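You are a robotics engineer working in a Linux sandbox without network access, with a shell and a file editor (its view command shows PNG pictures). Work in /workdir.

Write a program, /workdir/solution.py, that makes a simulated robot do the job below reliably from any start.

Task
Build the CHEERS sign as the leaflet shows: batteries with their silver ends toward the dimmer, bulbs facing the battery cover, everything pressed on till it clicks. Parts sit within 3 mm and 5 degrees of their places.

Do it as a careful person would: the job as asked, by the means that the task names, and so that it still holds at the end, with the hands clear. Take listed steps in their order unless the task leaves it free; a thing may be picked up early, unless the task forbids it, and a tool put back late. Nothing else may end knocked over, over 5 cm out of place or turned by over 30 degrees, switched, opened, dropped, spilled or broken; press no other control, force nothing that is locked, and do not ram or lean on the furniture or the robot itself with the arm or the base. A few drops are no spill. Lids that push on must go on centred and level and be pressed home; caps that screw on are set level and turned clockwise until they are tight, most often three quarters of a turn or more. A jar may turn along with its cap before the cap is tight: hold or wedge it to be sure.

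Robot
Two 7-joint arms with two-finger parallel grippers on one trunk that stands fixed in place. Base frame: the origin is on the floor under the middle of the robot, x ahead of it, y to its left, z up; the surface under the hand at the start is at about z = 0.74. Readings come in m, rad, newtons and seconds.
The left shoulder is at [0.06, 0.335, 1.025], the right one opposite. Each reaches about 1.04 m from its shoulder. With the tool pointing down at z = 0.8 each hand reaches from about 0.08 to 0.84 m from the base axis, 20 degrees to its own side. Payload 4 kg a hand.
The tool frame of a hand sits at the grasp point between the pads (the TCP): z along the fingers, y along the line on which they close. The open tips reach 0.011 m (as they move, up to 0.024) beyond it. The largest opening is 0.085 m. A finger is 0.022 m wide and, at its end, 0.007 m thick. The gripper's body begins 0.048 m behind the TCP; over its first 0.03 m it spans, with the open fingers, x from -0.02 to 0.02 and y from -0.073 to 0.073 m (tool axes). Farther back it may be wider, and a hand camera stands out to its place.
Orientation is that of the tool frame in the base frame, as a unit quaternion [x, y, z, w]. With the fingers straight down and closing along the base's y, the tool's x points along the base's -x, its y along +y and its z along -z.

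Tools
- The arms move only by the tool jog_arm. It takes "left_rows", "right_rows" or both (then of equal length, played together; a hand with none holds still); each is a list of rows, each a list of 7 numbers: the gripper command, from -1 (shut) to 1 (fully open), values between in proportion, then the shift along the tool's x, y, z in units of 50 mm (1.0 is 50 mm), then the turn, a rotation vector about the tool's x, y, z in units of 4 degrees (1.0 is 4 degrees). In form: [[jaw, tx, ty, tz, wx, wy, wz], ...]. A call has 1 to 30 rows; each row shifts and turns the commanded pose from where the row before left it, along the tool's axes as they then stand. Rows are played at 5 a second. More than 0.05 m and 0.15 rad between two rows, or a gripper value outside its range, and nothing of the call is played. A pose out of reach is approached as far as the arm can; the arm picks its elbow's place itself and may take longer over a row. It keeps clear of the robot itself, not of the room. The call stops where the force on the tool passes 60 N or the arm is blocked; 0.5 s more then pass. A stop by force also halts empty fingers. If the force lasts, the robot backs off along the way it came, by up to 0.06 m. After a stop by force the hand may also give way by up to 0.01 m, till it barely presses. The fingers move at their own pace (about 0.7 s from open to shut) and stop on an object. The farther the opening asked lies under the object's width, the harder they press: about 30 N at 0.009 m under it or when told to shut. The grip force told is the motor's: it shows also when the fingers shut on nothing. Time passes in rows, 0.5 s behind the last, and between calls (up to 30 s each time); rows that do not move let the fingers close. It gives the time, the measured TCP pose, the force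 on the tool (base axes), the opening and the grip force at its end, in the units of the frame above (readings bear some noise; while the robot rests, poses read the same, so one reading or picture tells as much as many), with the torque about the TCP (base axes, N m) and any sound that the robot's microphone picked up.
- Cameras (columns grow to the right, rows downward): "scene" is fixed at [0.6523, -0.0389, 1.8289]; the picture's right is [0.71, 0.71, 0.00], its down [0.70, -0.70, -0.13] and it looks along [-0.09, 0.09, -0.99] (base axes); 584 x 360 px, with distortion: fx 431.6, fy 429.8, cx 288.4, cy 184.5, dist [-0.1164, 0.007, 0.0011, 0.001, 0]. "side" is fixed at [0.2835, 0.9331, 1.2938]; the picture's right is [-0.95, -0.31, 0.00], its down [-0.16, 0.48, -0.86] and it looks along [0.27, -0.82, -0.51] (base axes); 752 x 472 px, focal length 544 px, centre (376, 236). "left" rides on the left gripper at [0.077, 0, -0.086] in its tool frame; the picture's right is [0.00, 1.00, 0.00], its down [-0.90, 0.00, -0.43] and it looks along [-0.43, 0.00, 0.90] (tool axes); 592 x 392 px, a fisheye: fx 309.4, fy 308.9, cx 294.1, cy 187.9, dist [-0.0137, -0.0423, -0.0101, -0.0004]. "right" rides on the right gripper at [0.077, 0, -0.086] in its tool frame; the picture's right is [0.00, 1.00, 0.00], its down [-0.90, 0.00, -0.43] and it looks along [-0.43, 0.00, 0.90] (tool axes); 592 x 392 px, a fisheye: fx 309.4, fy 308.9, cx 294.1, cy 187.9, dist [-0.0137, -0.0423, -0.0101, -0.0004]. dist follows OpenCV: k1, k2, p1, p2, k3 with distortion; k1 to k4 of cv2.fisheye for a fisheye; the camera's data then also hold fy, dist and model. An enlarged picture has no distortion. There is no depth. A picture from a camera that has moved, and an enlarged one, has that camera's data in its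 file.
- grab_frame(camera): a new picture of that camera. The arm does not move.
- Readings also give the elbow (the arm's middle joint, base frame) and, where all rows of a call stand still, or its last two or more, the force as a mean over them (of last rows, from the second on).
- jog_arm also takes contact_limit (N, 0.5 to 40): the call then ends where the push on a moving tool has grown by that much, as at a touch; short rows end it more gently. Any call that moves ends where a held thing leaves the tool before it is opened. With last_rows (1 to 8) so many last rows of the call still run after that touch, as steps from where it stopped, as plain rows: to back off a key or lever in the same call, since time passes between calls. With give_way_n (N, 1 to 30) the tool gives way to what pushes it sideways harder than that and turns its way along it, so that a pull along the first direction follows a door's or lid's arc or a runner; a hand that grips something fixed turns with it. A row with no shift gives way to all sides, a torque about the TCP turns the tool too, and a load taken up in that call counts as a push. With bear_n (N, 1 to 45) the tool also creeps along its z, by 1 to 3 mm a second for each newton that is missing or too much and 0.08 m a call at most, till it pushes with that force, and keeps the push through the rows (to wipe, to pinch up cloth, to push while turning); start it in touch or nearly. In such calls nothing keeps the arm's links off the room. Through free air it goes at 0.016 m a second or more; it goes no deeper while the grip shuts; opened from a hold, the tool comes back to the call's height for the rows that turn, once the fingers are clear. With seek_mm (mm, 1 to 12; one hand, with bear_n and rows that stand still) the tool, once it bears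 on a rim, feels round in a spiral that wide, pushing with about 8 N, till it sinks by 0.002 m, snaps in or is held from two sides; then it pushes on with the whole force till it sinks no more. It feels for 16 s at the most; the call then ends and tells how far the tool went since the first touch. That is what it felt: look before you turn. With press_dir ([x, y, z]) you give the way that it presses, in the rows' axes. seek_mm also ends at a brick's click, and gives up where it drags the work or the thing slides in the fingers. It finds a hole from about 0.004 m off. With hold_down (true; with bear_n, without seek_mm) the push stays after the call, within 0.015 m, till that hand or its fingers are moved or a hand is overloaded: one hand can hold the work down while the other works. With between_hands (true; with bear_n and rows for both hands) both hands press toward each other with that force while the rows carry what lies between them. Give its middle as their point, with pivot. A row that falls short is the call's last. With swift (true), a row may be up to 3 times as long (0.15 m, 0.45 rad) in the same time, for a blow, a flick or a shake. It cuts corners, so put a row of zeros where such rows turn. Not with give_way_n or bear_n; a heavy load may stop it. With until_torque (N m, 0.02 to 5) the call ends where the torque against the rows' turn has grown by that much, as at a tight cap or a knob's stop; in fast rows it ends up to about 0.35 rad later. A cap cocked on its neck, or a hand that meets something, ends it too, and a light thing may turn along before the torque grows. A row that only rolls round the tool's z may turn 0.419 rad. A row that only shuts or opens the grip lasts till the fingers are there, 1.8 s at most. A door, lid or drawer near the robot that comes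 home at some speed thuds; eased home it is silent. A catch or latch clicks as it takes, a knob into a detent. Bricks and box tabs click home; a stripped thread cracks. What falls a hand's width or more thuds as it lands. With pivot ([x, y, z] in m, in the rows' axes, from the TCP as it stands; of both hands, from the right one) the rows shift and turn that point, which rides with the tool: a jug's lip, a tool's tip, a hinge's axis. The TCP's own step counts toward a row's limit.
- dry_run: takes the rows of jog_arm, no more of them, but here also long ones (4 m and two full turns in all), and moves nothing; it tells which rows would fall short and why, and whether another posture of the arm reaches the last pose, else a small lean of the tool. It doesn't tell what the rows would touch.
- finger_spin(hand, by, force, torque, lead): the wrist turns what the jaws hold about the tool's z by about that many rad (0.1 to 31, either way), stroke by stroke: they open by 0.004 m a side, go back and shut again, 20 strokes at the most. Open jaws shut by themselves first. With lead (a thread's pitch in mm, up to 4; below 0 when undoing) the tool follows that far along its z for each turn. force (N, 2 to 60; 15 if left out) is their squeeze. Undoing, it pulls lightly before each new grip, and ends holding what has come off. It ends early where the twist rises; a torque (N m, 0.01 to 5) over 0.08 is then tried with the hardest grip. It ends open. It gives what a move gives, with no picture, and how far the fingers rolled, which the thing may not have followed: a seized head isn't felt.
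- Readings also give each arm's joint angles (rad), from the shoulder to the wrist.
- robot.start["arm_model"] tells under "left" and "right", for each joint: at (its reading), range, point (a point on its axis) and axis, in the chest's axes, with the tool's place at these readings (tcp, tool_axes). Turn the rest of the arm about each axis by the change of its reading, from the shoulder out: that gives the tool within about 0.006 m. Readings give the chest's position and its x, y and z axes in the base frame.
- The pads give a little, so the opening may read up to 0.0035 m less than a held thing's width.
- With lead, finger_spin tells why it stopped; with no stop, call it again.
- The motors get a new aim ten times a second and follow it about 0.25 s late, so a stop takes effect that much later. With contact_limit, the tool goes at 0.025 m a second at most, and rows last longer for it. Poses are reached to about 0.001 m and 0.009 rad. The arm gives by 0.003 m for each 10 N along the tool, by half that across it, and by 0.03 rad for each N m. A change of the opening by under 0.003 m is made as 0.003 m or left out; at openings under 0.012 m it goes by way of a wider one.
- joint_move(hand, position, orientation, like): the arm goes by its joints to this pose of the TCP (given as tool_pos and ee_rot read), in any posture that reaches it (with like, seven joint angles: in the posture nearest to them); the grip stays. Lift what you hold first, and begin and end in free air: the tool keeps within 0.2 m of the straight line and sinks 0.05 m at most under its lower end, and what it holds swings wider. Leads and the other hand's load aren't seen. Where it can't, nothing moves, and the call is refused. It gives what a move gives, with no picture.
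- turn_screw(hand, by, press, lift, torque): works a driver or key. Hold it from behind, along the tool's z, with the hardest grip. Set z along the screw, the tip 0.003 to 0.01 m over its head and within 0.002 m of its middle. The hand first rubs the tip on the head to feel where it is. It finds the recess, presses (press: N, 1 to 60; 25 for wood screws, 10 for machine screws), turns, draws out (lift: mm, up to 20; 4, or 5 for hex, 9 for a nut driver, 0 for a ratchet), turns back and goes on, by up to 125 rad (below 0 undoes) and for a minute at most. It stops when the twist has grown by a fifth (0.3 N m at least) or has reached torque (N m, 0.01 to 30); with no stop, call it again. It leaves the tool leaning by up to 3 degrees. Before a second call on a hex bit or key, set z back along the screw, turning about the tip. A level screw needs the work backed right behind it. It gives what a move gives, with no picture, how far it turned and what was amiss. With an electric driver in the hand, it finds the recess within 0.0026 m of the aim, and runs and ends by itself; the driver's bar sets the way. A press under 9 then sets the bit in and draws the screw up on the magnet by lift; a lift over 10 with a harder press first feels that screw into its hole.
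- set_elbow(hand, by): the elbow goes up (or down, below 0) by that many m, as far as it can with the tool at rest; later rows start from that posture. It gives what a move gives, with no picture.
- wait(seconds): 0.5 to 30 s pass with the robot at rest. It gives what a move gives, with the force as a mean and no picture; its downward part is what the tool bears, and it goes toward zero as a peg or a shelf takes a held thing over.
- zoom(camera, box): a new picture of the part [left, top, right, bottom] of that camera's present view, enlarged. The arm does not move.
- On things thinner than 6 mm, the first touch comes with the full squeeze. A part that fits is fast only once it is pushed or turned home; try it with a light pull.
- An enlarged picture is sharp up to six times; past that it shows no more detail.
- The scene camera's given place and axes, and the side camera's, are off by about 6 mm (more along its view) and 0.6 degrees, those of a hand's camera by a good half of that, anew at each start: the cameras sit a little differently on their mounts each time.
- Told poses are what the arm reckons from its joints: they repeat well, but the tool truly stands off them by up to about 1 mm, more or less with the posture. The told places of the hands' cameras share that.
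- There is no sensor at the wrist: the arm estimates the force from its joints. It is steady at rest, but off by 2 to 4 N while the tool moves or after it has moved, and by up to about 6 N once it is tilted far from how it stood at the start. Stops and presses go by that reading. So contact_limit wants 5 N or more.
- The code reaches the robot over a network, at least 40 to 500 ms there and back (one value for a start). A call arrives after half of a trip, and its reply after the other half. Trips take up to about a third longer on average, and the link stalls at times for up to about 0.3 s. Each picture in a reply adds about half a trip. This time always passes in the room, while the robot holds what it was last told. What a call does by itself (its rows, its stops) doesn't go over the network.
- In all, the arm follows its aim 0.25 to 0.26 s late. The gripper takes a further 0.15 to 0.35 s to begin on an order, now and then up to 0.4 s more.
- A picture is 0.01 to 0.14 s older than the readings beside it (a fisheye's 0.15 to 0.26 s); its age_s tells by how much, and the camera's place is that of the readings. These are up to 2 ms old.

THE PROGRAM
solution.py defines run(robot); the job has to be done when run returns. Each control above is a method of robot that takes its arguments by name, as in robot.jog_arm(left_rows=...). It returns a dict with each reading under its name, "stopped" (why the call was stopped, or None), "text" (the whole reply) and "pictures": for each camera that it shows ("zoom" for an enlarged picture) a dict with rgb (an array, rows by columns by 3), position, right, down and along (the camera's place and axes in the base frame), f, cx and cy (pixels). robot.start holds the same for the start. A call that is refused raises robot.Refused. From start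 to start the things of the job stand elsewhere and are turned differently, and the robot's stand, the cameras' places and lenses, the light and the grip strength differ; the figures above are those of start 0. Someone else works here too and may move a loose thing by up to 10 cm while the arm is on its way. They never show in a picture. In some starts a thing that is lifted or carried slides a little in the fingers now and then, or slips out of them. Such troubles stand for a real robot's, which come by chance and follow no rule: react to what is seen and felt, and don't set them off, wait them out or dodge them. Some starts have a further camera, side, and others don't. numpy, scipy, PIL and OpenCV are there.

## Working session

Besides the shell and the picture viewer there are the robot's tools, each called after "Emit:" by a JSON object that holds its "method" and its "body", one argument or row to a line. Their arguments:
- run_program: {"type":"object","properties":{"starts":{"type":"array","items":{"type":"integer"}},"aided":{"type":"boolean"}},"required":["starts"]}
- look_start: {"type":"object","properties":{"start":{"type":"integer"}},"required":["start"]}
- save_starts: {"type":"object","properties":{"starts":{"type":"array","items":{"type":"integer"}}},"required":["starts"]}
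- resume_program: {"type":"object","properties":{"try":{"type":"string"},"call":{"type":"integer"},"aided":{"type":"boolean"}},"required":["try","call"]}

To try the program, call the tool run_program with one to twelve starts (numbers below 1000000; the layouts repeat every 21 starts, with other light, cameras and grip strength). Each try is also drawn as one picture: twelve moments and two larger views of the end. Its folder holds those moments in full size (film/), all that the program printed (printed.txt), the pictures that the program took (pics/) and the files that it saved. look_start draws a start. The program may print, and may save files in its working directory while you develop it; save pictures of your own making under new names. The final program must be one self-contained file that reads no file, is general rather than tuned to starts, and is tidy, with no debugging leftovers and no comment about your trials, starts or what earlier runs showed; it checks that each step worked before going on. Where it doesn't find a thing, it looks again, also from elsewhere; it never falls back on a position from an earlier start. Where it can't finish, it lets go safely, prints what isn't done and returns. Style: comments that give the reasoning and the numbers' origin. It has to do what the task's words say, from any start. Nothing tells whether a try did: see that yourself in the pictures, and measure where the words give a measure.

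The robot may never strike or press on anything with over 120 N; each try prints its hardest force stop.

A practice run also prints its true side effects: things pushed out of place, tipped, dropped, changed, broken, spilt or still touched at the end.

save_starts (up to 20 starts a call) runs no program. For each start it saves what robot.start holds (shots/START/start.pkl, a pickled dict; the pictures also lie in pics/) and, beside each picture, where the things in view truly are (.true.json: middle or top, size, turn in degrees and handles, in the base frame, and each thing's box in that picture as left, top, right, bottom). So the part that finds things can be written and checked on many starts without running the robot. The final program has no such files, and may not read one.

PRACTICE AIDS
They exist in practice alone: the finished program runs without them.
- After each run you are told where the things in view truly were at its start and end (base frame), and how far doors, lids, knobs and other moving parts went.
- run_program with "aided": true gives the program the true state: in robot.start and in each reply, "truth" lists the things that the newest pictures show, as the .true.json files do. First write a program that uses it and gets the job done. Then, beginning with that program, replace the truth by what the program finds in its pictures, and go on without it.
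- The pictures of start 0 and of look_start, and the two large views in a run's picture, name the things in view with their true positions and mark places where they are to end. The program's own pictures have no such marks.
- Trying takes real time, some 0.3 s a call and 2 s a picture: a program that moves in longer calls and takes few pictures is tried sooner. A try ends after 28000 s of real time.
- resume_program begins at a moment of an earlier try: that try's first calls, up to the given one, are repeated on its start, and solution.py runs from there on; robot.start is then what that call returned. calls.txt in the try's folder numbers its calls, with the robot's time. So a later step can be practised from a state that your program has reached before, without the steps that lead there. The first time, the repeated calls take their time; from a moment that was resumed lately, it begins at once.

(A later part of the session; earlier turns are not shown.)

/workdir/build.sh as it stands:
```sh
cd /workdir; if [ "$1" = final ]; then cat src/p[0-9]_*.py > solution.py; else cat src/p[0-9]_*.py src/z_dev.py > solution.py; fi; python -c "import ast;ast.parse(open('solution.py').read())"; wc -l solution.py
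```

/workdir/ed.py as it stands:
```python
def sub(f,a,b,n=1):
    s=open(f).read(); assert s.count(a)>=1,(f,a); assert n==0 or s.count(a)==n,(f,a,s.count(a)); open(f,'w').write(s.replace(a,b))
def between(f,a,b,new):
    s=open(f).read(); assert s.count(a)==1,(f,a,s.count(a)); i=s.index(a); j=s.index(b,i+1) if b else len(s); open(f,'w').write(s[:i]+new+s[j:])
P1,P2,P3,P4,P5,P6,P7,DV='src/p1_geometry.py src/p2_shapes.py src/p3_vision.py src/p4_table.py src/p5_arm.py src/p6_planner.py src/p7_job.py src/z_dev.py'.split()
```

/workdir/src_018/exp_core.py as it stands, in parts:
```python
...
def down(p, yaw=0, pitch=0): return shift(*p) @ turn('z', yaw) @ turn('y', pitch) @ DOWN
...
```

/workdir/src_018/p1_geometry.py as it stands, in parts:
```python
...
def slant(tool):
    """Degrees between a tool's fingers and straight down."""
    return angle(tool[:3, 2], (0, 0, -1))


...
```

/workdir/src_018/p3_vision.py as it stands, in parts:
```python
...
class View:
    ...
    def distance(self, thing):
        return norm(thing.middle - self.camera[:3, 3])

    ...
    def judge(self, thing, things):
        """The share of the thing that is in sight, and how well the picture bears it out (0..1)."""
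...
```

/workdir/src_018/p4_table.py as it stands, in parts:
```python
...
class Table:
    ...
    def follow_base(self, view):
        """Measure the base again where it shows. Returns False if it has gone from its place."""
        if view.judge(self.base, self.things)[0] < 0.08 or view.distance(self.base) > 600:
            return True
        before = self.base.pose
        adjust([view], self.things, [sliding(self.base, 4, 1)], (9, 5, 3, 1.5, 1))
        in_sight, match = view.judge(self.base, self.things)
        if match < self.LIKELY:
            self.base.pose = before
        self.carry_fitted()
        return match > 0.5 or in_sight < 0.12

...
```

View /workdir/runs/018_start17/film.png

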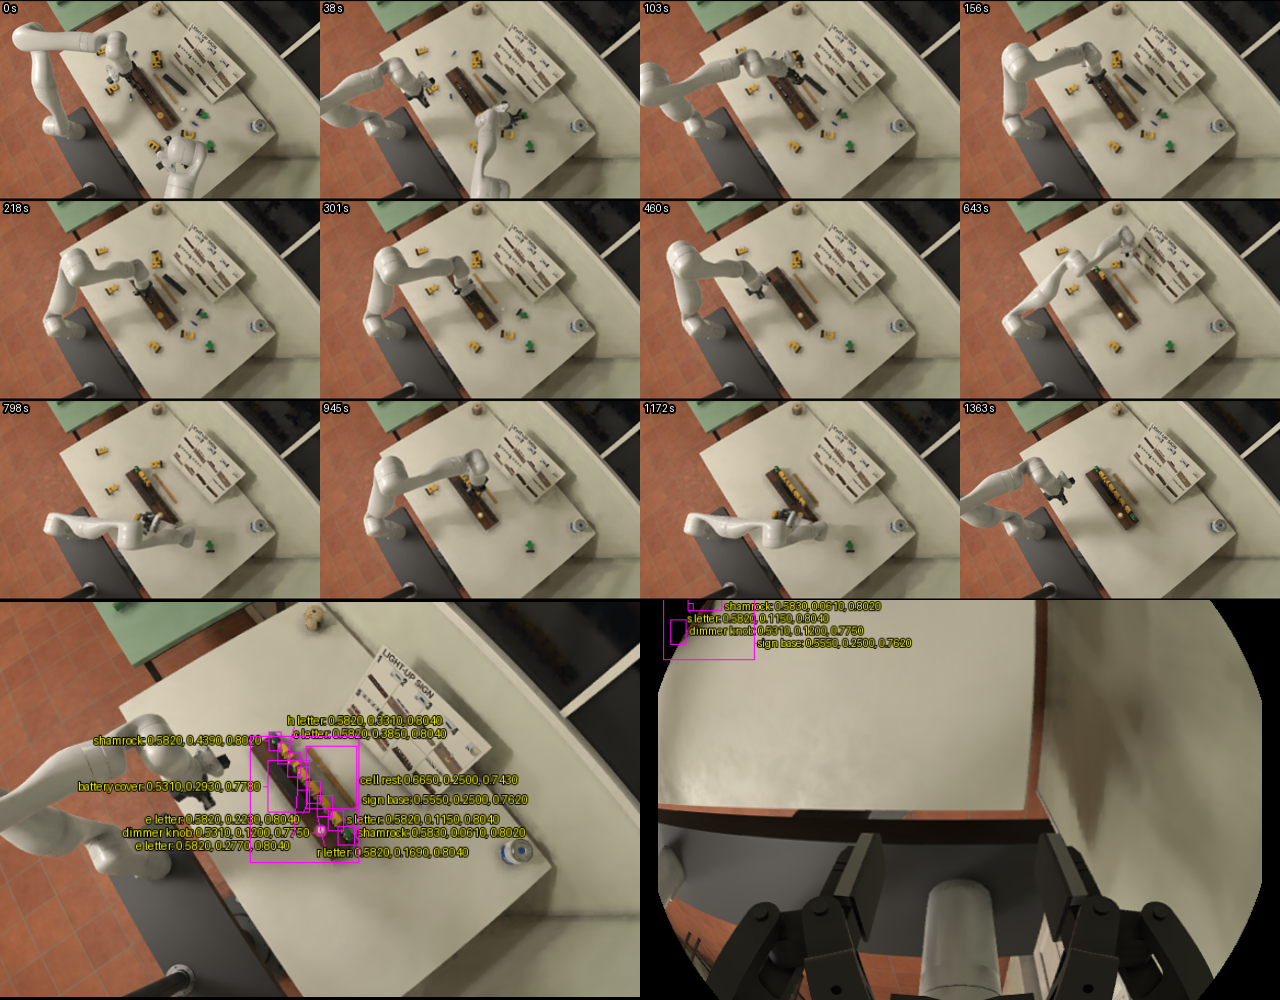

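```bash
cd /workdir && python lg.py 018 short | cut -c1-150 | head -230
```

```text
== runs/018_start0
[ 105.5] v11 + new rest [665.1 150.2 743. ] yaw 90.4 std 1.00 0.73
[ 105.5] v11 + new cover [733.7 30.6 751.5] yaw 100.2 std 1.00 0.68
[ 139.9] SEARCH H 2
[ 159.1] v20 * moved battery [635. 62. 747.] yaw -110.5  [2.3 2.3 0. ]
[ 192.9] v27 + new H [660.9 314.8 750.6] yaw -93.3 down 1.00 0.92
[ 192.9] search -> True
[ 192.9] SEARCH S 2
[ 244.3] v37 + new S [423.9 297.9 750.6] yaw -55.5 down 1.00 0.93
[ 244.3] search -> True
[ 335.9] TAKE left battery [632.1 61.3 747. ] yaw -109.4  pinch 2 slant 0 lean -0 open 19
[ 347.4] !! Setback: the battery lies otherwise than was thought
[ 347.4] TAKE right battery [633.4 61.7 747. ] yaw -111.0  pinch 0 slant 8 lean 0 open 19
[ 365.7] v47 * moved cover [734.5 33. 751.5] yaw 100.3 std [3.2 3.5 0. ]
[ 413.2] v51 * moved cover [729.1 32.2 751.5] yaw 100.2 std [-5.4 -0.8 0. ]
[ 430.6] v52 grip [ 0.8 0.1 17.6] d [-0.1 0.1 2.2] [ 0. 0.1 -0.1] 0.63 1.00 w 30.8
[ 479.8] lower h 9.1 False err [-0.1 -0.7] [ 0.4 -0.1 -0.1]
[ 483.2] ~ jog_arm {'bear_n': 25, 'seek_mm': 3} the left tool went since the first touch: [-0.0003, 0.0004, -0.0113] / heard: snap / stopped in row 10
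[ 483.2] press 25 {'seek_mm': 3} True [-0.9 0. -3.3]
[ 761.0] ~ refused joint_move it found no way there; nothing moved
[ 931.2] v83 grip [-2. 0.1 14. ] d [-1.6 0.1 -0. ] [ 0. 0. -0.] 0.23 0.96 w 17.5
[ 934.6] lower h 10.2 False err [0.1 0.2] [-0.1 -0.5 0.1]
[ 938.7] ~ jog_arm {'bear_n': 25, 'seek_mm': 3} the left tool went since the first touch: [0.0001, -0.0018, -0.01] / heard: snap / stopped in row 10 (
[ 938.7] press 25 {'seek_mm': 3} True [ 0.1 -1.7 0.1]
[1005.9] ~ refused joint_move it found no way there; nothing moved
[1440.1] !! END pictures 112
== runs/018_start12
[ 151.4] v17 - lost battery [477.3 143.1 747. ] yaw 112.8 
[ 151.4] !! Setback: the battery is not where it was
[ 151.4] SEARCH battery 2
[ 163.5] v19 + new battery [487.9 227.6 747. ] yaw -142.0  1.00 0.94
[ 163.5] search -> True
[ 244.6] lower h 7.9 False err [0.2 0.8] [ 0.1 -0. -0.1]
[ 320.2] v32 * moved rest [714.1 100.1 743. ] yaw 90.7 std [-2.5 -2.1 0. ]
[1142.8] v81 * moved rest [718.4 101.3 743. ] yaw 89.5 std [3.6 1. 0. ]
[1300.7] ~ refused joint_move it found no way there; nothing moved
[1345.0] v92 base True [ 0. -0. 0. 0. 0. 0.] 0.09 0.19
[1392.8] !! END pictures 95
== runs/018_start17
[ 131.5] v16 * moved battery [672.6 -36.6 747. ] yaw 107.4  [-0.5 3. 0. ]
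[ 265.2] lower h 4.0 False err [-0.3 1.6] [ 0.1 0. -0.3]
[ 413.7] ~ refused joint_move it found no way there; nothing moved
[ 499.6] v45 base False [-0. 0. 0. 0. 0. -0.] 0.36 0.43
[ 504.4] !! Setback: the base did not look as expected, and has been located anew
[ 510.4] v47 base False [ 0. -0. 0. 0. 0. -0.] 0.36 0.40
[ 623.5] !! Setback: the fingers did not close on the H as they should
[ 627.9] v54 - lost H [751.4 468.3 750.6] yaw -20.7 down
[ 627.9] v54 + new H [835.4 489.8 750.6] yaw -23.1 down 1.00 0.93
[ 627.9] !! Setback: the H is not where it was
[ 627.9] TAKE left H [835.4 489.8 750.6] yaw -23.1 down pinch 1 slant 25 lean -6 open 61
[ 696.3] v58 grip [ 2.6 -0.5 16.9] d [ 2.1 -0.5 -0.1] [-0.1 -0.2 -0.1] 0.79 0.76 w 46.7
[ 705.9] lower h 7.9 False err [-0.5 0.2] [-0.2 0.1 -0.1]
[ 807.5] lower h 7.3 False err [0. 0.4] [-0.2 -0.3 -0.2]
[ 837.2] v66 * moved rest [667.4 250.6 743. ] yaw 90.8 std [2.9 1.6 0. ]
[ 985.1] ~ jog_arm {} stopped in row 6 (left hand): the held thing left the tool; the commanded pose is now the measured one
[ 986.9] !! Setback: the R has slipped out of the fingers
[ 986.9] SEARCH R 2
[ 993.8] v76 + new R [719. 414.3 750.6] yaw -120.7 down 1.00 0.90
[ 993.8] search -> True
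[1076.8] lower h 7.1 False err [-0.5 0.3] [ 0.3 0.4 -0.2]
[1116.6] v83 grip [-1.1 -0. 18.4] d [-0.5 0. 3.9] [-0. 0. 0.] 0.28 0.86 w 17.6
[1337.4] v96 base True [ 4.6 -2.8 0. 0. 0. 0. ] 0.28 0.98
[1337.4] v96 grip [-0.8 -0. 27. ] d [-1.1 -0. 12.7] [ 0. 0. -0.] 0.39 0.98 w 17.6
[1363.0] !! END pictures 98
== runs/018_start18
[ 113.4] v11 + new rest [716.5 50.3 743. ] yaw 91.6 std 1.00 0.79
[ 113.4] v11 + new cover [772.4 72.2 751.5] yaw 99.0 std 1.00 0.68
[ 244.1] lower h 4.2 False err [0.1 1.6] [ 0.2 -0.1 -0. ]
[ 252.3] TAKE right battery [790.2 -85.4 747. ] yaw -75.7  pinch 6 slant 16 lean -0 open 60
[ 305.7] v27 - lost battery [455. 9.7 747. ] yaw -90.0 
[ 305.7] v27 + new battery [445.5 10.2 747. ] yaw -89.3  1.00 0.94
[ 342.7] TAKE left cover [770.9 73.9 751.5] yaw 97.4 std pinch 0 slant 17 lean -6 open 45
[ 348.3] v31 - lost cover [770.9 73.9 751.5] yaw 97.4 std
[ 348.3] !! Setback: the cover is not where it was
[ 348.3] SEARCH cover 2
[ 354.8] v32 + new cover [824.4 153.5 751.5] yaw 95.6 std 1.00 1.00
[ 354.8] search -> True
[ 354.8] TAKE left cover [824.4 153.5 751.5] yaw 95.6 std pinch 2 slant 11 lean -11 open 45
[ 381.8] v34 base True [-5.9 4.9 0. 0. 0. 0.3] 0.11 0.87
[ 381.8] v34 grip [-4.7 0.5 22.9] d [-4.1 0.5 2.5] [-0. -0.2 -0.5] 0.76 1.00 w 32.7
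[ 445.3] v39 base True [-0. 0. 0. 0. 0. 0.] 0.09 0.35
[ 685.9] TAKE left H [699.7 256.1 750.6] yaw 49.9 down pinch 2 slant 0 lean 0 open 54
[ 758.5] ~ refused joint_move it found no way there; nothing moved
[ 820.6] v60 * moved rest [717.9 51.2 743. ] yaw 91.4 std [3.1 2.6 0. ]
[1421.1] !! END pictures 94
== runs/018_start19
[ 108.0] v11 + new rest [713.7 100.9 743. ] yaw 89.8 std 1.00 0.71
[ 272.8] v27 * moved battery [453. 55.9 747. ] yaw 149.7  [-1.8 -4.7 0. ]
[ 311.7] TAKE left cover [783.3 130.6 751.5] yaw 93.1 std pinch 0 slant 17 lean -6 open 45
[ 413.9] v39 base True [0. 0. 0. 0. 0. 0.] 0.12 0.47
[ 427.6] ~ refused joint_move it found no way there; nothing moved
[ 521.1] v45 base False [0. 0. 0. 0. 0. 0.] 0.26 0.37
[ 531.0] !! Setback: the base did not look as expected, and has been located anew
[ 538.9] v48 base False [0. 0. 0. 0. 0. 0.] 0.26 0.34
[ 552.6] ~ refused joint_move it found no way there; nothing moved
[ 670.5] v55 * moved R [414.3 386.1 750.6] yaw 68.9 down [1.7 2.5 0. ]
[ 870.3] lower h 9.8 False err [-0.3 -0.2] [ 0.1 -0.1 -0.2]
[ 873.5] ~ jog_arm {'bear_n': 25, 'seek_mm': 3} the left tool went since the first touch: [-0.0001, -0.0016, -0.0098] / heard: snap / stopped in row 1
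[ 873.5] press 25 {'seek_mm': 3} True [-0.2 -1.6 0. ]
[1077.4] lower h 9.5 False err [0.9 0.8] [0. 0. 0.]
[1080.7] ~ jog_arm {'bear_n': 25, 'seek_mm': 3} the left tool went since the first touch: [-0.0006, -0.0017, -0.0098] / heard: snap / stopped in row 1
[1080.7] press 25 {'seek_mm': 3} True [ 0.2 -1.3 -0.1]
[1172.3] v83 base True [-1.6 -4.5 0. 0. 0. 1.7] 0.35 0.98
[1295.1] !! END pictures 91
== runs/018_start3
[ 109.1] v11 + new rest [664.8 100.6 743. ] yaw 90.3 std 1.00 0.71
[ 217.3] !! Setback: the fingers did not close on the battery as they should
[ 230.9] v22 - lost battery [754.9 99.2 747. ] yaw 150.4 
[ 230.9] v22 + new battery [699.5 59.9 747. ] yaw 42.0  0.94 0.97
[ 230.9] !! Setback: the battery is not where it was
[ 230.9] TAKE left battery [699.5 59.9 747. ] yaw 42.0  pinch 4 slant 8 lean 0 open 28
[ 258.1] v24 grip [-3.2 0.1 24.9] d [-2.9 0.1 3.4] [ 0. -0. -0.] 0.58 0.84 w 13.9
[ 273.9] v25 * moved battery [377.1 103.4 747. ] yaw 60.3  [1.5 2.7 0. ]
[ 308.6] lower h 8.8 False err [0.5 0.5] [ 0. 0.1 -0.4]
[ 346.4] v30 grip [-1.8 -0.2 26.1] d [-2.1 -0.2 3.4] [ 0. -0. -0.] 0.58 0.99 w 13.9
[ 390.8] lower h 7.6 False err [-0. 0.9] [-0. -0.3 -0. ]
[ 520.1] ~ refused joint_move it found no way there; nothing moved
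[ 798.8] ~ refused joint_move it found no way there; nothing moved
[1089.7] ~ refused joint_move it found no way there; nothing moved
[1130.4] EXAMINE E [378.1 61.2 778. ] from v78
[1599.5] !! END pictures 106
```

```bash
cd /workdir && export OMP_NUM_THREADS=1 && cat sv2.py; python sv2.py 018_start17:45 018_start19:45 018_start19:83 018_start3:77
```

```text
# python sv2.py run:n run:n ...  -> overlay and colour classes side by side
from dev import *
ims=[]
for a in sys.argv[1:]:
    run,n=a.split(':'); v=loadv(run,int(n)); th=v.things
    if v.d['held']: i,g,m=v.d['held']; th[i].pose=v.d['tool']@g
    im=overlay(v,th,1); cv2.putText(im,a,(5,25),0,.7,(0,255,255),2); ims+=[im,PAL[v.colours]]
grid(ims,4,'v/a.png',450)
```

View /workdir/v/a.png

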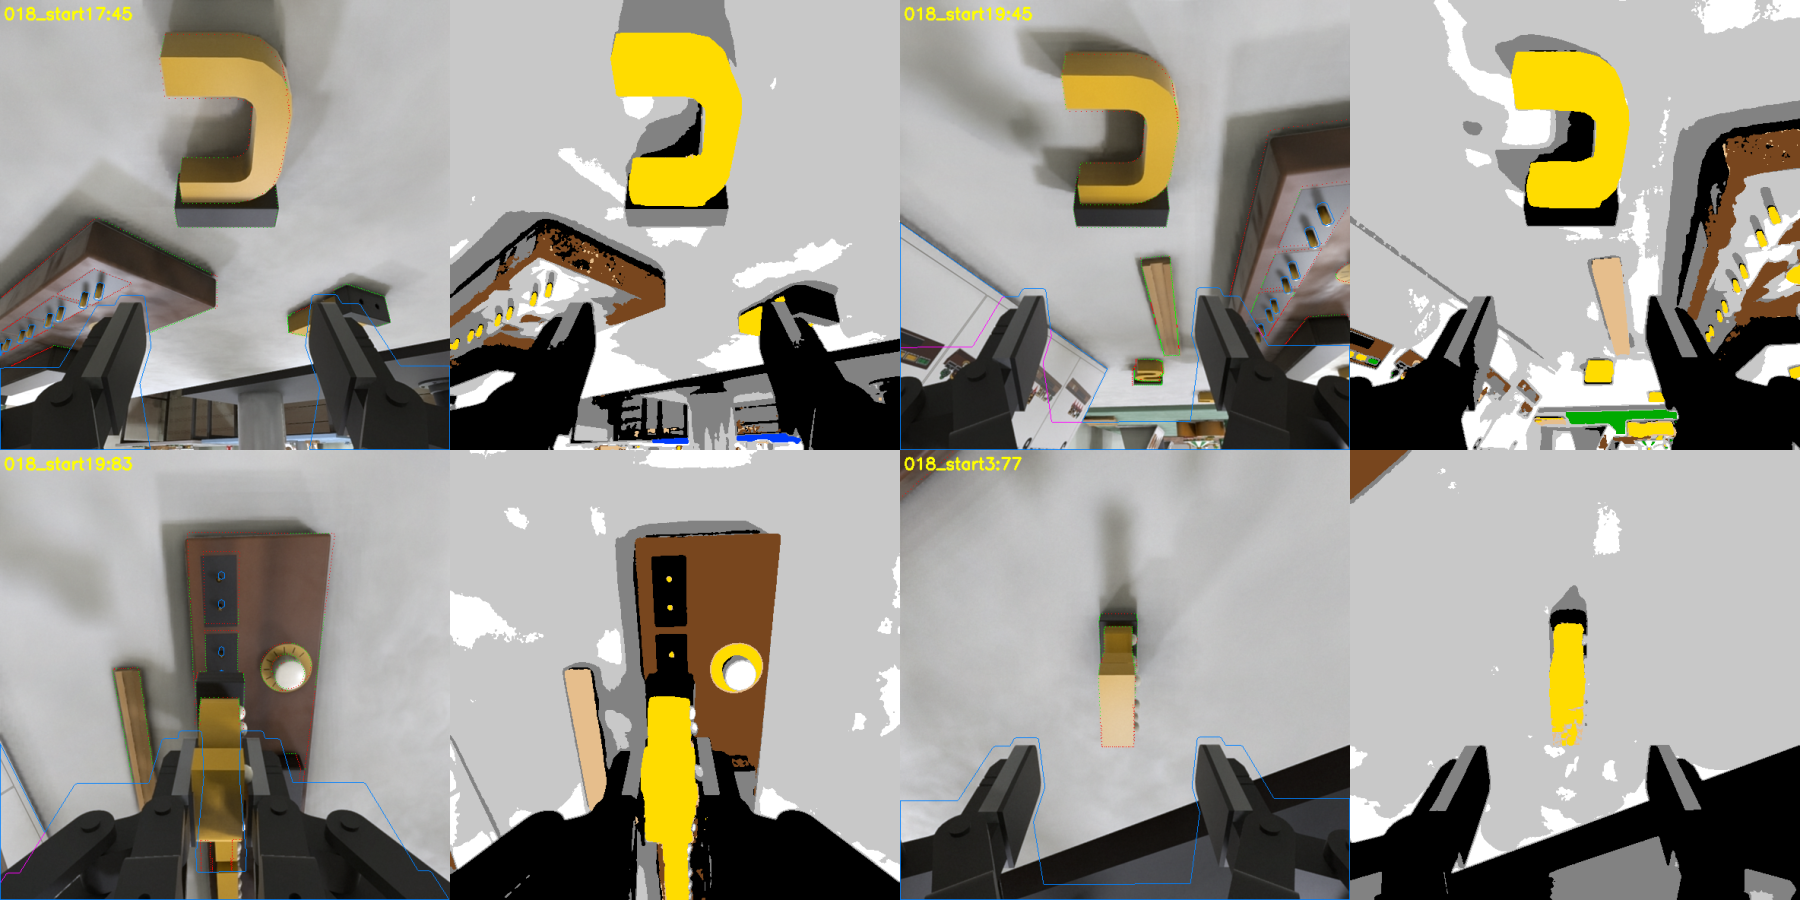

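```bash
cd /workdir && python - <<'E'
from ed import *
sub(P4,'''        if view.judge(self.base, self.things)[0] < 0.08 or view.distance(self.base) > 600:
            return True
''','''        grazing = slant(view.camera) > 50   # its varnish then mirrors the room
        if grazing or view.distance(self.base) > 600 or view.judge(self.base, self.things)[0] < 0.08:
            return True
''')
sub(P1,'''"""Degrees between a tool's fingers and straight down."""''','''"""Degrees between straight down and a tool's fingers, or a camera's line of sight."""''')
E
sh build.sh && cp -r src src_019
```

```text
2002 solution.py
```

Emit:
{"method": "run_program", "body": {
  "starts": [22,23,25,26,27,28,29,30,31,32,34,35],
  "aided": true
}}

```text
start 22: the program ran to its end; ended at 4701 s after 2223 calls; force stops 0; side effects: none; picture: runs/019_start22/film.png
truly, at the start (base frame, m): battery middle [0.74, 0.235, 0.747], turned 94.0 degrees; battery middle [0.775, -0.142, 0.747], turned -82.0 degrees; battery middle [0.786, 0.355, 0.747], turned 135.0 degrees; battery cover middle [0.778, 0.092, 0.751], turned -76.0 degrees; dimmer knob middle [0.443, 0.051, 0.749], turned 35.0 degrees; shamrock middle [0.762, -0.047, 0.751], turned 102.0 degrees; c letter middle [0.671, -0.148, 0.751], turned -178.0 degrees; h letter middle [0.492, 0.553, 0.751], turned -47.0 degrees; e letter middle [0.732, 0.463, 0.751], turned 12.0 degrees; e letter middle [0.477, -0.262, 0.751], turned 4.0 degrees; r letter middle [0.672, 0.353, 0.751], turned 154.0 degrees; s letter middle [0.525, 0.42, 0.751], turned -164.0 degrees; shamrock middle [0.426, -0.379, 0.751], turned 109.0 degrees; sign base middle [0.555, 0.1, 0.762], turned -90.0 degrees; cell rest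 middle [0.665, 0.1, 0.743], turned -90.0 degrees
truly, at the end (base frame, m): battery middle [0.531, 0.201, 0.777], turned -90.0 degrees; battery middle [0.531, 0.085, 0.777], turned -90.0 degrees; battery middle [0.531, 0.143, 0.777], turned -90.0 degrees; battery cover middle [0.531, 0.143, 0.778], turned -90.0 degrees; dimmer knob middle [0.531, -0.03, 0.775], turned 56.0 degrees; shamrock middle [0.762, -0.047, 0.751], turned 102.0 degrees; c letter middle [0.671, -0.148, 0.751], turned -178.0 degrees; h letter middle [0.492, 0.553, 0.751], turned -47.0 degrees; e letter middle [0.732, 0.463, 0.751], turned 12.0 degrees; e letter middle [0.477, -0.262, 0.751], turned 4.0 degrees; r letter middle [0.672, 0.353, 0.751], turned 154.0 degrees; s letter middle [0.525, 0.42, 0.751], turned -164.0 degrees; shamrock middle [0.405, 0.18, 0.75], turned -150.0 degrees; sign base middle [0.555, 0.1, 0.762], turned -90.0 degrees
[408] Setback: the shamrock has slipped out of the fingers
[728] Setback: the shamrock comes no nearer to its place
[1059] Setback: the shamrock comes no nearer to its place
[1390] Setback: the shamrock comes no nearer to its place
[1721] Setback: the shamrock comes no nearer to its place
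[2049] Setback: the shamrock comes no nearer to its place
[2376] Setback: the shamrock comes no nearer to its place
[2707] Setback: the shamrock comes no nearer to its place
[3040] Setback: the shamrock comes no nearer to its place
[3371] Setback: the shamrock comes no nearer to its place
[3702] Setback: the shamrock comes no nearer to its place
[4033] Setback: the shamrock comes no nearer to its place
[4366] Setback: the shamrock comes no nearer to its place
[4696] Setback: the shamrock comes no nearer to its place
[4696] Giving up, as the shamrock comes no nearer to its place. Not done: shamrock, C, H, E, E, R, S, shamrock
[4701] END pictures 656

start 23: the program ran to its end; ended at 1410 s after 715 calls; force stops 0; side effects: none; picture: runs/019_start23/film.png
truly, at the start (base frame, m): battery middle [0.711, 0.333, 0.747], turned 42.0 degrees; battery middle [0.708, 0.415, 0.747], turned 161.0 degrees; battery middle [0.394, 0.076, 0.747], turned -98.0 degrees; battery cover middle [0.73, 0.15, 0.751], turned -90.0 degrees; dimmer knob middle [0.801, 0.139, 0.749], turned -45.0 degrees; shamrock middle [0.572, -0.276, 0.751], turned -95.0 degrees; c letter middle [0.642, -0.132, 0.751], turned 129.0 degrees; h letter middle [0.481, 0.491, 0.751], turned 21.0 degrees; e letter middle [0.438, 0.371, 0.751], turned 164.0 degrees; e letter middle [0.423, 0.15, 0.751], turned -93.0 degrees; r letter middle [0.627, 0.489, 0.751], turned 37.0 degrees; s letter middle [0.451, 0.25, 0.751], turned -161.0 degrees; shamrock middle [0.485, -0.158, 0.751], turned -123.0 degrees; sign base middle [0.555, 0.15, 0.762], turned -90.0 degrees; cell rest middle [0.665, 0.15, 0.743], turned -90.0 degrees
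truly, at the end (base frame, m): battery middle [0.526, 0.253, 0.777], turned -89.0 degrees; battery middle [0.528, 0.137, 0.777], turned -89.0 degrees; battery middle [0.527, 0.195, 0.777], turned -89.0 degrees; battery cover middle [0.527, 0.195, 0.778], turned -89.0 degrees; dimmer knob middle [0.53, 0.022, 0.775], turned -50.0 degrees; shamrock middle [0.582, -0.036, 0.802], turned -89.0 degrees; c letter middle [0.577, 0.288, 0.804], turned -89.0 degrees; h letter middle [0.578, 0.234, 0.804], turned -89.0 degrees; e letter middle [0.579, 0.18, 0.804], turned -89.0 degrees; e letter middle [0.58, 0.126, 0.804], turned -89.0 degrees; r letter middle [0.581, 0.072, 0.804], turned -89.0 degrees; s letter middle [0.581, 0.018, 0.804], turned -89.0 degrees; shamrock middle [0.576, 0.342, 0.802], turned -89.0 degrees; sign base middle [0.552, 0.153, 0.762], turned -89.0 degrees
[678] Setback: the C does not click home
[1410] END pictures 106

start 25: the program ran to its end; ended at 1340 s after 675 calls; force stops 0; side effects: none; picture: runs/019_start25/film.png
truly, at the start (base frame, m): battery middle [0.639, 0.419, 0.747], turned 103.0 degrees; battery middle [0.679, 0.196, 0.747], turned 145.0 degrees; battery middle [0.507, 0.104, 0.747], turned 145.0 degrees; battery cover middle [0.805, 0.216, 0.751], turned -108.0 degrees; dimmer knob middle [0.443, 0.0, 0.749], turned -170.0 degrees; shamrock middle [0.667, -0.27, 0.751], turned 34.0 degrees; c letter middle [0.524, -0.115, 0.751], turned -163.0 degrees; h letter middle [0.805, 0.466, 0.751], turned -59.0 degrees; e letter middle [0.669, 0.526, 0.751], turned 2.0 degrees; e letter middle [0.748, -0.162, 0.751], turned 55.0 degrees; r letter middle [0.518, 0.442, 0.751], turned 176.0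 degrees; s letter middle [0.764, 0.372, 0.751], turned -78.0 degrees; shamrock middle [0.723, -0.069, 0.751], turned 1.0 degrees; sign base middle [0.605, 0.15, 0.762], turned -90.0 degrees; cell rest middle [0.725, 0.159, 0.743], turned -93.0 degrees
truly, at the end (base frame, m): battery middle [0.581, 0.192, 0.777], turned -90.0 degrees; battery middle [0.581, 0.134, 0.777], turned -90.0 degrees; battery middle [0.581, 0.25, 0.777], turned -90.0 degrees; battery cover middle [0.58, 0.192, 0.778], turned -90.0 degrees; dimmer knob middle [0.581, 0.019, 0.775], turned -146.0 degrees; shamrock middle [0.632, -0.039, 0.802], turned -90.0 degrees; c letter middle [0.631, 0.285, 0.804], turned -89.0 degrees; h letter middle [0.631, 0.231, 0.804], turned -90.0 degrees; e letter middle [0.632, 0.177, 0.804], turned -90.0 degrees; e letter middle [0.632, 0.123, 0.804], turned -90.0 degrees; r letter middle [0.632, 0.069, 0.804], turned -90.0 degrees; s letter middle [0.632, 0.015, 0.804], turned -90.0 degrees; shamrock middle [0.631, 0.339, 0.802], turned -90.0 degrees; sign base middle [0.605, 0.149, 0.762], turned -90.0 degrees
[174] Setback: the battery has slid too far in the fingers
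[1340] END pictures 94

start 26: the program ran to its end; ended at 1953 s after 888 calls; force stops 0; side effects: none; picture: runs/019_start26/film.png
truly, at the start (base frame, m): battery middle [0.756, 0.255, 0.747], turned -1.0 degrees; battery middle [0.75, 0.18, 0.754], turned 4.0 degrees; battery middle [0.752, 0.342, 0.747], turned -23.0 degrees; battery cover middle [0.824, 0.102, 0.751], turned -89.0 degrees; dimmer knob middle [0.813, 0.332, 0.749], turned -68.0 degrees; shamrock middle [0.704, -0.217, 0.751], turned 0.0 degrees; c letter middle [0.708, -0.31, 0.751], turned 100.0 degrees; h letter middle [0.83, 0.404, 0.751], turned 91.0 degrees; e letter middle [0.496, 0.166, 0.751], turned 1.0 degrees; e letter middle [0.49, 0.053, 0.751], turned 71.0 degrees; r letter middle [0.624, 0.399, 0.751], turned -105.0 degrees; s letter middle [0.759, 0.512, 0.751], turned 42.0 degrees; shamrock middle [0.462, -0.263, 0.751], turned 26.0 degrees
truly, at the end (base frame, m): battery middle [0.632, 0.143, 0.777], turned -90.0 degrees; battery middle [0.632, 0.201, 0.777], turned -90.0 degrees; battery middle [0.632, 0.085, 0.777], turned -90.0 degrees; battery cover middle [0.631, 0.143, 0.778], turned 90.0 degrees; dimmer knob middle [0.631, -0.03, 0.775], turned -121.0 degrees; shamrock middle [0.682, 0.289, 0.802], turned -90.0 degrees; c letter middle [0.682, 0.235, 0.804], turned -90.0 degrees; h letter middle [0.682, 0.181, 0.804], turned -90.0 degrees; e letter middle [0.682, 0.127, 0.804], turned -90.0 degrees; e letter middle [0.682, 0.073, 0.804], turned -90.0 degrees; r letter middle [0.682, 0.019, 0.804], turned -90.0 degrees; s letter middle [0.682, -0.035, 0.804], turned -90.0 degrees; shamrock middle [0.682, -0.089, 0.802], turned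 -90.0 degrees
[481] Setback: the shamrock has slipped out of the fingers
[576] Setback: the shamrock has slipped out of the fingers
[1091] Setback: the E has slipped out of the fingers
[1382] Setback: the S has slipped out of the fingers
[1431] Setback: the S met something above the table
[1526] Setback: the S has slipped out of the fingers
[1579] Setback: the S is not where it was
[1717] Setback: the S has slipped out of the fingers
[1953] END pictures 120

start 27: the program ran to its end; ended at 1464 s after 703 calls; force stops 0; side effects: none; picture: runs/019_start27/film.png
truly, at the start (base frame, m): battery middle [0.648, 0.381, 0.747], turned 151.0 degrees; battery middle [0.595, -0.133, 0.747], turned -168.0 degrees; battery middle [0.71, -0.252, 0.747], turned -153.0 degrees; battery cover middle [0.743, 0.151, 0.751], turned -113.0 degrees; dimmer knob middle [0.703, -0.158, 0.749], turned 120.0 degrees; shamrock middle [0.622, -0.334, 0.751], turned -70.0 degrees; c letter middle [0.441, -0.122, 0.751], turned -56.0 degrees; h letter middle [0.569, 0.603, 0.751], turned 150.0 degrees; e letter middle [0.755, 0.459, 0.751], turned 151.0 degrees; e letter middle [0.644, -0.037, 0.751], turned -87.0 degrees; r letter middle [0.484, 0.476, 0.751], turned 62.0 degrees; s letter middle [0.748, 0.336, 0.751], turned 121.0 degrees; shamrock middle [0.45, 0.18, 0.751], turned 55.0 degrees; sign base middle [0.555, 0.15, 0.762], turned -90.0 degrees; cell rest middle [0.665, 0.15, 0.743], turned -90.0 degrees
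truly, at the end (base frame, m): battery middle [0.531, 0.251, 0.777], turned -90.0 degrees; battery middle [0.532, 0.193, 0.777], turned -90.0 degrees; battery middle [0.531, 0.135, 0.777], turned -90.0 degrees; battery cover middle [0.531, 0.193, 0.778], turned -90.0 degrees; dimmer knob middle [0.531, 0.02, 0.775], turned 149.0 degrees; shamrock middle [0.582, 0.339, 0.802], turned -90.0 degrees; c letter middle [0.582, 0.285, 0.804], turned -90.0 degrees; h letter middle [0.582, 0.231, 0.804], turned -90.0 degrees; e letter middle [0.582, 0.123, 0.804], turned -90.0 degrees; e letter middle [0.582, 0.177, 0.804], turned -90.0 degrees; r letter middle [0.582, 0.069, 0.804], turned -90.0 degrees; s letter middle [0.582, 0.015, 0.804], turned -90.0 degrees; shamrock middle [0.582, -0.039, 0.802], turned -90.0 degrees; sign base middle [0.555, 0.15, 0.762], turned -90.0 degrees
[555] Setback: the fingers did not close on the C as they should
[560] Setback: the C is not where it was
[1464] END pictures 97

start 28: the program ran to its end; ended at 1544 s after 760 calls; force stops 0; side effects: none; picture: runs/019_start28/film.png
truly, at the start (base frame, m): battery middle [0.783, 0.286, 0.747], turned -38.0 degrees; battery middle [0.478, -0.106, 0.747], turned 14.0 degrees; battery middle [0.7, 0.123, 0.754], turned 6.0 degrees; battery cover middle [0.812, 0.071, 0.751], turned 62.0 degrees; dimmer knob middle [0.698, -0.057, 0.749], turned -46.0 degrees; shamrock middle [0.388, -0.13, 0.751], turned -56.0 degrees; c letter middle [0.473, -0.347, 0.751], turned -108.0 degrees; h letter middle [0.616, 0.583, 0.751], turned 34.0 degrees; e letter middle [0.416, 0.383, 0.751], turned -127.0 degrees; e letter middle [0.775, -0.183, 0.751], turned 36.0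 degrees; r letter middle [0.742, 0.413, 0.751], turned -98.0 degrees; s letter middle [0.711, 0.529, 0.751], turned -179.0 degrees; shamrock middle [0.457, 0.046, 0.751], turned -115.0 degrees; sign base middle [0.605, 0.1, 0.762], turned -90.0 degrees; cell rest middle [0.709, 0.128, 0.743], turned -96.0 degrees
truly, at the end (base frame, m): battery middle [0.581, 0.142, 0.777], turned -90.0 degrees; battery middle [0.58, 0.084, 0.777], turned -90.0 degrees; battery middle [0.581, 0.2, 0.777], turned -90.0 degrees; battery cover middle [0.58, 0.142, 0.778], turned 90.0 degrees; dimmer knob middle [0.58, -0.031, 0.775], turned -34.0 degrees; shamrock middle [0.631, -0.09, 0.802], turned -91.0 degrees; c letter middle [0.632, 0.234, 0.804], turned -90.0 degrees; h letter middle [0.632, 0.18, 0.804], turned -90.0 degrees; e letter middle [0.631, 0.126, 0.804], turned -90.0 degrees; e letter middle [0.631, 0.072, 0.804], turned -90.0 degrees; r letter middle [0.631, 0.018, 0.804], turned -90.0 degrees; s letter middle [0.631, -0.036, 0.804], turned -90.0 degrees; shamrock middle [0.632, 0.288, 0.802], turned -90.0 degrees; sign base middle [0.604, 0.099, 0.762], turned -90.0 degrees
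[1544] END pictures 112

start 29: the program ran to its end; ended at 1574 s after 771 calls; force stops 0; side effects: none; picture: runs/019_start29/film.png
truly, at the start (base frame, m): battery middle [0.426, 0.235, 0.747], turned -179.0 degrees; battery middle [0.684, 0.288, 0.754], turned -153.0 degrees; battery middle [0.448, 0.094, 0.747], turned 73.0 degrees; battery cover middle [0.762, 0.291, 0.751], turned -103.0 degrees; dimmer knob middle [0.402, 0.272, 0.749], turned -165.0 degrees; shamrock middle [0.753, 0.034, 0.751], turned 114.0 degrees; c letter middle [0.565, -0.062, 0.751], turned -151.0 degrees; h letter middle [0.504, 0.572, 0.751], turned 86.0 degrees; e letter middle [0.664, 0.584, 0.751], turned -69.0 degrees; e letter middle [0.67, -0.231, 0.751], turned 62.0 degrees; r letter middle [0.68, 0.436, 0.751], turned -104.0 degrees; s letter middle [0.726, 0.685, 0.751], turned 96.0 degrees; shamrock middle [0.715, -0.081, 0.751], turned -41.0 degrees; sign base middle [0.555, 0.25, 0.762], turned -90.0 degrees; cell rest middle [0.678, 0.181, 0.743], turned -91.0 degrees; leaflet middle [0.918, 0.229, 0.873], turned -90.0 degrees
truly, at the end (base frame, m): battery middle [0.531, 0.235, 0.777], turned -90.0 degrees; battery middle [0.531, 0.351, 0.777], turned -90.0 degrees; battery middle [0.531, 0.293, 0.777], turned -90.0 degrees; battery cover middle [0.531, 0.293, 0.778], turned -90.0 degrees; dimmer knob middle [0.531, 0.12, 0.775], turned -148.0 degrees; shamrock middle [0.582, 0.061, 0.802], turned -90.0 degrees; c letter middle [0.582, 0.385, 0.804], turned -90.0 degrees; h letter middle [0.582, 0.331, 0.804], turned -89.0 degrees; e letter middle [0.582, 0.277, 0.804], turned -90.0 degrees; e letter middle [0.582, 0.223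, 0.804], turned -90.0 degrees; r letter middle [0.582, 0.169, 0.804], turned -89.0 degrees; s letter middle [0.582, 0.115, 0.804], turned -89.0 degrees; shamrock middle [0.582, 0.439, 0.802], turned -89.0 degrees; sign base middle [0.555, 0.25, 0.762], turned -90.0 degrees
[887] Setback: the fingers did not close on the E as they should
[892] Setback: the E is not where it was
[1574] END pictures 121

start 30: the program ran to its end; ended at 1515 s after 724 calls; force stops 0; side effects: none; picture: runs/019_start30/film.png
truly, at the start (base frame, m): battery middle [0.822, 0.226, 0.747], turned -98.0 degrees; battery middle [0.397, 0.083, 0.747], turned -164.0 degrees; battery middle [0.781, 0.383, 0.747], turned -85.0 degrees; battery cover middle [0.73, 0.286, 0.751], turned -86.0 degrees; dimmer knob middle [0.645, 0.055, 0.749], turned -45.0 degrees; shamrock middle [0.646, -0.147, 0.751], turned 109.0 degrees; c letter middle [0.369, 0.015, 0.751], turned -92.0 degrees; h letter middle [0.769, 0.529, 0.751], turned -73.0 degrees; e letter middle [0.478, 0.598, 0.751], turned 45.0 degrees; e letter middle [0.525, -0.088, 0.751], turned 4.0 degrees; r letter middle [0.41, 0.406, 0.751], turned 78.0 degrees; s letter middle [0.564, 0.716, 0.751], turned -15.0 degrees; shamrock middle [0.672, -0.019, 0.751], turned -26.0 degrees; sign base middle [0.555, 0.25, 0.762], turned -90.0 degrees; cell rest middle [0.665, 0.25, 0.743], turned -90.0 degrees
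truly, at the end (base frame, m): battery middle [0.531, 0.235, 0.777], turned -90.0 degrees; battery middle [0.531, 0.293, 0.777], turned -90.0 degrees; battery middle [0.531, 0.351, 0.777], turned -90.0 degrees; battery cover middle [0.531, 0.293, 0.778], turned -90.0 degrees; dimmer knob middle [0.531, 0.12, 0.775], turned -40.0 degrees; shamrock middle [0.582, 0.061, 0.802], turned -90.0 degrees; c letter middle [0.582, 0.385, 0.804], turned -90.0 degrees; h letter middle [0.582, 0.331, 0.804], turned -90.0 degrees; e letter middle [0.582, 0.277, 0.804], turned -90.0 degrees; e letter middle [0.582, 0.223, 0.804], turned -90.0 degrees; r letter middle [0.582, 0.169, 0.804], turned -90.0 degrees; s letter middle [0.582, 0.115, 0.804], turned -90.0 degrees; shamrock middle [0.582, 0.439, 0.802], turned -90.0 degrees; sign base middle [0.555, 0.25, 0.762], turned -90.0 degrees; cell rest middle [0.665, 0.25, 0.743], turned -90.0 degrees
[487] Setback: the shamrock has slipped out of the fingers
[1157] Setback: the R has slipped out of the fingers
[1515] END pictures 106

start 31: the program ran to its end; ended at 1641 s after 715 calls; force stops 0; side effects: none; picture: runs/019_start31/film.png
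truly, at the start (base frame, m): battery middle [0.456, 0.063, 0.747], turned -1.0 degrees; battery middle [0.777, 0.304, 0.747], turned 66.0 degrees; battery middle [0.722, -0.222, 0.747], turned 151.0 degrees; battery cover middle [0.8, 0.056, 0.751], turned 77.0 degrees; dimmer knob middle [0.735, -0.075, 0.749], turned 61.0 degrees; shamrock middle [0.55, -0.325, 0.751], turned 177.0 degrees; c letter middle [0.4, -0.288, 0.751], turned -44.0 degrees; h letter middle [0.464, 0.166, 0.751], turned -111.0 degrees; e letter middle [0.601, 0.625, 0.751], turned 125.0 degrees; e letter middle [0.466, -0.186, 0.751], turned -79.0 degrees; r letter middle [0.415, 0.258, 0.751], turned 6.0 degrees; s letter middle [0.73, 0.449, 0.751], turned 125.0 degrees; shamrock middle [0.483, -0.061, 0.751], turned -69.0 degrees; sign base middle [0.605, 0.15, 0.762], turned -90.0 degrees; cell rest middle [0.715, 0.15, 0.743], turned -90.0 degrees
truly, at the end (base frame, m): battery middle [0.58, 0.193, 0.777], turned -89.0 degrees; battery middle [0.58, 0.251, 0.777], turned -90.0 degrees; battery middle [0.581, 0.135, 0.777], turned -90.0 degrees; battery cover middle [0.58, 0.193, 0.778], turned 90.0 degrees; dimmer knob middle [0.581, 0.02, 0.775], turned 93.0 degrees; shamrock middle [0.632, -0.039, 0.802], turned -90.0 degrees; c letter middle [0.631, 0.285, 0.804], turned -91.0 degrees; h letter middle [0.631, 0.231, 0.804], turned -90.0 degrees; e letter middle [0.632, 0.123, 0.804], turned -90.0 degrees; e letter middle [0.631, 0.177, 0.804], turned -89.0 degrees; r letter middle [0.632, 0.069, 0.804], turned -89.0 degrees; s letter middle [0.632, 0.015, 0.804], turned -90.0 degrees; shamrock middle [0.631, 0.339, 0.802], turned -90.0 degrees; sign base middle [0.604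, 0.15, 0.762], turned -90.0 degrees
[1641] END pictures 96

start 32: the program ran to its end; ended at 1527 s after 704 calls; force stops 0; side effects: none; picture: runs/019_start32/film.png
truly, at the start (base frame, m): battery middle [0.341, 0.388, 0.747], turned 15.0 degrees; battery middle [0.712, -0.067, 0.747], turned -127.0 degrees; battery middle [0.419, 0.303, 0.747], turned -176.0 degrees; battery cover middle [0.724, 0.28, 0.751], turned -86.0 degrees; dimmer knob middle [0.325, 0.007, 0.749], turned 103.0 degrees; shamrock middle [0.499, -0.15, 0.751], turned 7.0 degrees; c letter middle [0.638, -0.228, 0.751], turned 160.0 degrees; h letter middle [0.604, 0.614, 0.751], turned -24.0 degrees; e letter middle [0.496, 0.585, 0.751], turned -5.0 degrees; e letter middle [0.594, -0.017, 0.751], turned -118.0 degrees; r letter middle [0.708, 0.431, 0.751], turned -6.0 degrees; s letter middle [0.462, 0.453, 0.751], turned -38.0 degrees; shamrock middle [0.844, -0.012, 0.751], turned -103.0 degrees; sign base middle [0.555, 0.25, 0.762], turned -90.0 degrees; cell rest middle [0.665, 0.25, 0.743], turned -90.0 degrees
truly, at the end (base frame, m): battery middle [0.532, 0.293, 0.777], turned -90.0 degrees; battery middle [0.532, 0.235, 0.777], turned -90.0 degrees; battery middle [0.531, 0.351, 0.777], turned -90.0 degrees; battery cover middle [0.531, 0.293, 0.778], turned -90.0 degrees; dimmer knob middle [0.531, 0.12, 0.775], turned 116.0 degrees; shamrock middle [0.582, 0.439, 0.802], turned -90.0 degrees; c letter middle [0.582, 0.385, 0.804], turned -90.0 degrees; h letter middle [0.582, 0.331, 0.804], turned -90.0 degrees; e letter middle [0.582, 0.223, 0.804], turned -90.0 degrees; e letter middle [0.582, 0.277, 0.804], turned -90.0 degrees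; r letter middle [0.582, 0.169, 0.804], turned -90.0 degrees; s letter middle [0.582, 0.115, 0.804], turned -90.0 degrees; shamrock middle [0.582, 0.061, 0.802], turned -90.0 degrees; sign base middle [0.555, 0.25, 0.762], turned -90.0 degrees; cell rest middle [0.665, 0.25, 0.743], turned -90.0 degrees
[444] Setback: the shamrock has slipped out of the fingers
[954] Setback: the E has slipped out of the fingers
[1300] Setback: the S has slipped out of the fingers
[1527] END pictures 98

start 34: the program ran to its end; ended at 1563 s after 683 calls; force stops 0; side effects: none; picture: runs/019_start34/film.png
truly, at the start (base frame, m): battery middle [0.692, -0.013, 0.747], turned -76.0 degrees; battery middle [0.746, -0.021, 0.747], turned -119.0 degrees; battery middle [0.789, 0.15, 0.747], turned -134.0 degrees; battery cover middle [0.709, 0.135, 0.751], turned -88.0 degrees; dimmer knob middle [0.665, -0.11, 0.749], turned 80.0 degrees; shamrock middle [0.526, -0.215, 0.751], turned 80.0 degrees; c letter middle [0.378, -0.196, 0.751], turned -17.0 degrees; h letter middle [0.532, 0.547, 0.751], turned -64.0 degrees; e letter middle [0.671, 0.437, 0.751], turned 148.0 degrees; e letter middle [0.43, 0.074, 0.751], turned -153.0 degrees; r letter middle [0.436, 0.311, 0.751], turned 104.0 degrees; s letter middle [0.642, 0.626, 0.751], turned -31.0 degrees; shamrock middle [0.513, -0.106, 0.751], turned -61.0 degrees; sign base middle [0.555, 0.2, 0.762], turned -90.0 degrees; cell rest middle [0.665, 0.2, 0.743], turned -90.0 degrees
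truly, at the end (base frame, m): battery middle [0.531, 0.301, 0.777], turned -90.0 degrees; battery middle [0.531, 0.185, 0.777], turned -90.0 degrees; battery middle [0.531, 0.243, 0.777], turned -90.0 degrees; battery cover middle [0.531, 0.243, 0.778], turned -90.0 degrees; dimmer knob middle [0.531, 0.07, 0.775], turned 84.0 degrees; shamrock middle [0.582, 0.011, 0.802], turned -89.0 degrees; c letter middle [0.582, 0.335, 0.804], turned -90.0 degrees; h letter middle [0.582, 0.281, 0.804], turned -90.0 degrees; e letter middle [0.582, 0.173, 0.804], turned -90.0 degrees; e letter middle [0.582, 0.227, 0.804], turned -90.0 degrees; r letter middle [0.582, 0.119, 0.804], turned -90.0 degrees; s letter middle [0.582, 0.065, 0.804], turned -89.0 degrees; shamrock middle [0.582, 0.389, 0.802], turned -90.0 degrees; sign base middle [0.555, 0.2, 0.762], turned -90.0 degrees; cell rest middle [0.665, 0.2, 0.743], turned -90.0 degrees
[1563] END pictures 94

start 35: the program ran to its end; ended at 1458 s after 748 calls; force stops 0; side effects: none; picture: runs/019_start35/film.png
truly, at the start (base frame, m): battery middle [0.708, 0.466, 0.747], turned 25.0 degrees; battery middle [0.479, -0.05, 0.747], turned -12.0 degrees; battery middle [0.774, 0.087, 0.747], turned 83.0 degrees; battery cover middle [0.813, 0.308, 0.751], turned -86.0 degrees; dimmer knob middle [0.825, 0.011, 0.749], turned 20.0 degrees; shamrock middle [0.706, -0.089, 0.751], turned 157.0 degrees; c letter middle [0.453, 0.018, 0.751], turned -102.0 degrees; h letter middle [0.741, 0.539, 0.751], turned 31.0 degrees; e letter middle [0.468, 0.37, 0.751], turned 6.0 degrees; e letter middle [0.456, 0.197, 0.751], turned -139.0 degrees; r letter middle [0.737, 0.608, 0.751],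 turned 78.0 degrees; s letter middle [0.483, 0.571, 0.751], turned -61.0 degrees; shamrock middle [0.605, -0.113, 0.751], turned -4.0 degrees; sign base middle [0.605, 0.25, 0.762], turned -90.0 degrees
truly, at the end (base frame, m): battery middle [0.581, 0.293, 0.777], turned -90.0 degrees; battery middle [0.581, 0.351, 0.777], turned -89.0 degrees; battery middle [0.581, 0.235, 0.777], turned -90.0 degrees; battery cover middle [0.581, 0.293, 0.778], turned -90.0 degrees; dimmer knob middle [0.581, 0.12, 0.775], turned 52.0 degrees; shamrock middle [0.632, 0.061, 0.802], turned -90.0 degrees; c letter middle [0.632, 0.385, 0.804], turned -90.0 degrees; h letter middle [0.632, 0.331, 0.804], turned -90.0 degrees; e letter middle [0.632, 0.277, 0.804], turned -90.0 degrees; e letter middle [0.632, 0.223, 0.804], turned -90.0 degrees; r letter middle [0.632, 0.169, 0.804], turned -90.0 degrees; s letter middle [0.632, 0.115, 0.804], turned -90.0 degrees; shamrock middle [0.632, 0.439, 0.802], turned -90.0 degrees; sign base middle [0.605, 0.25, 0.762], turned -90.0 degrees
[1458] END pictures 110
```

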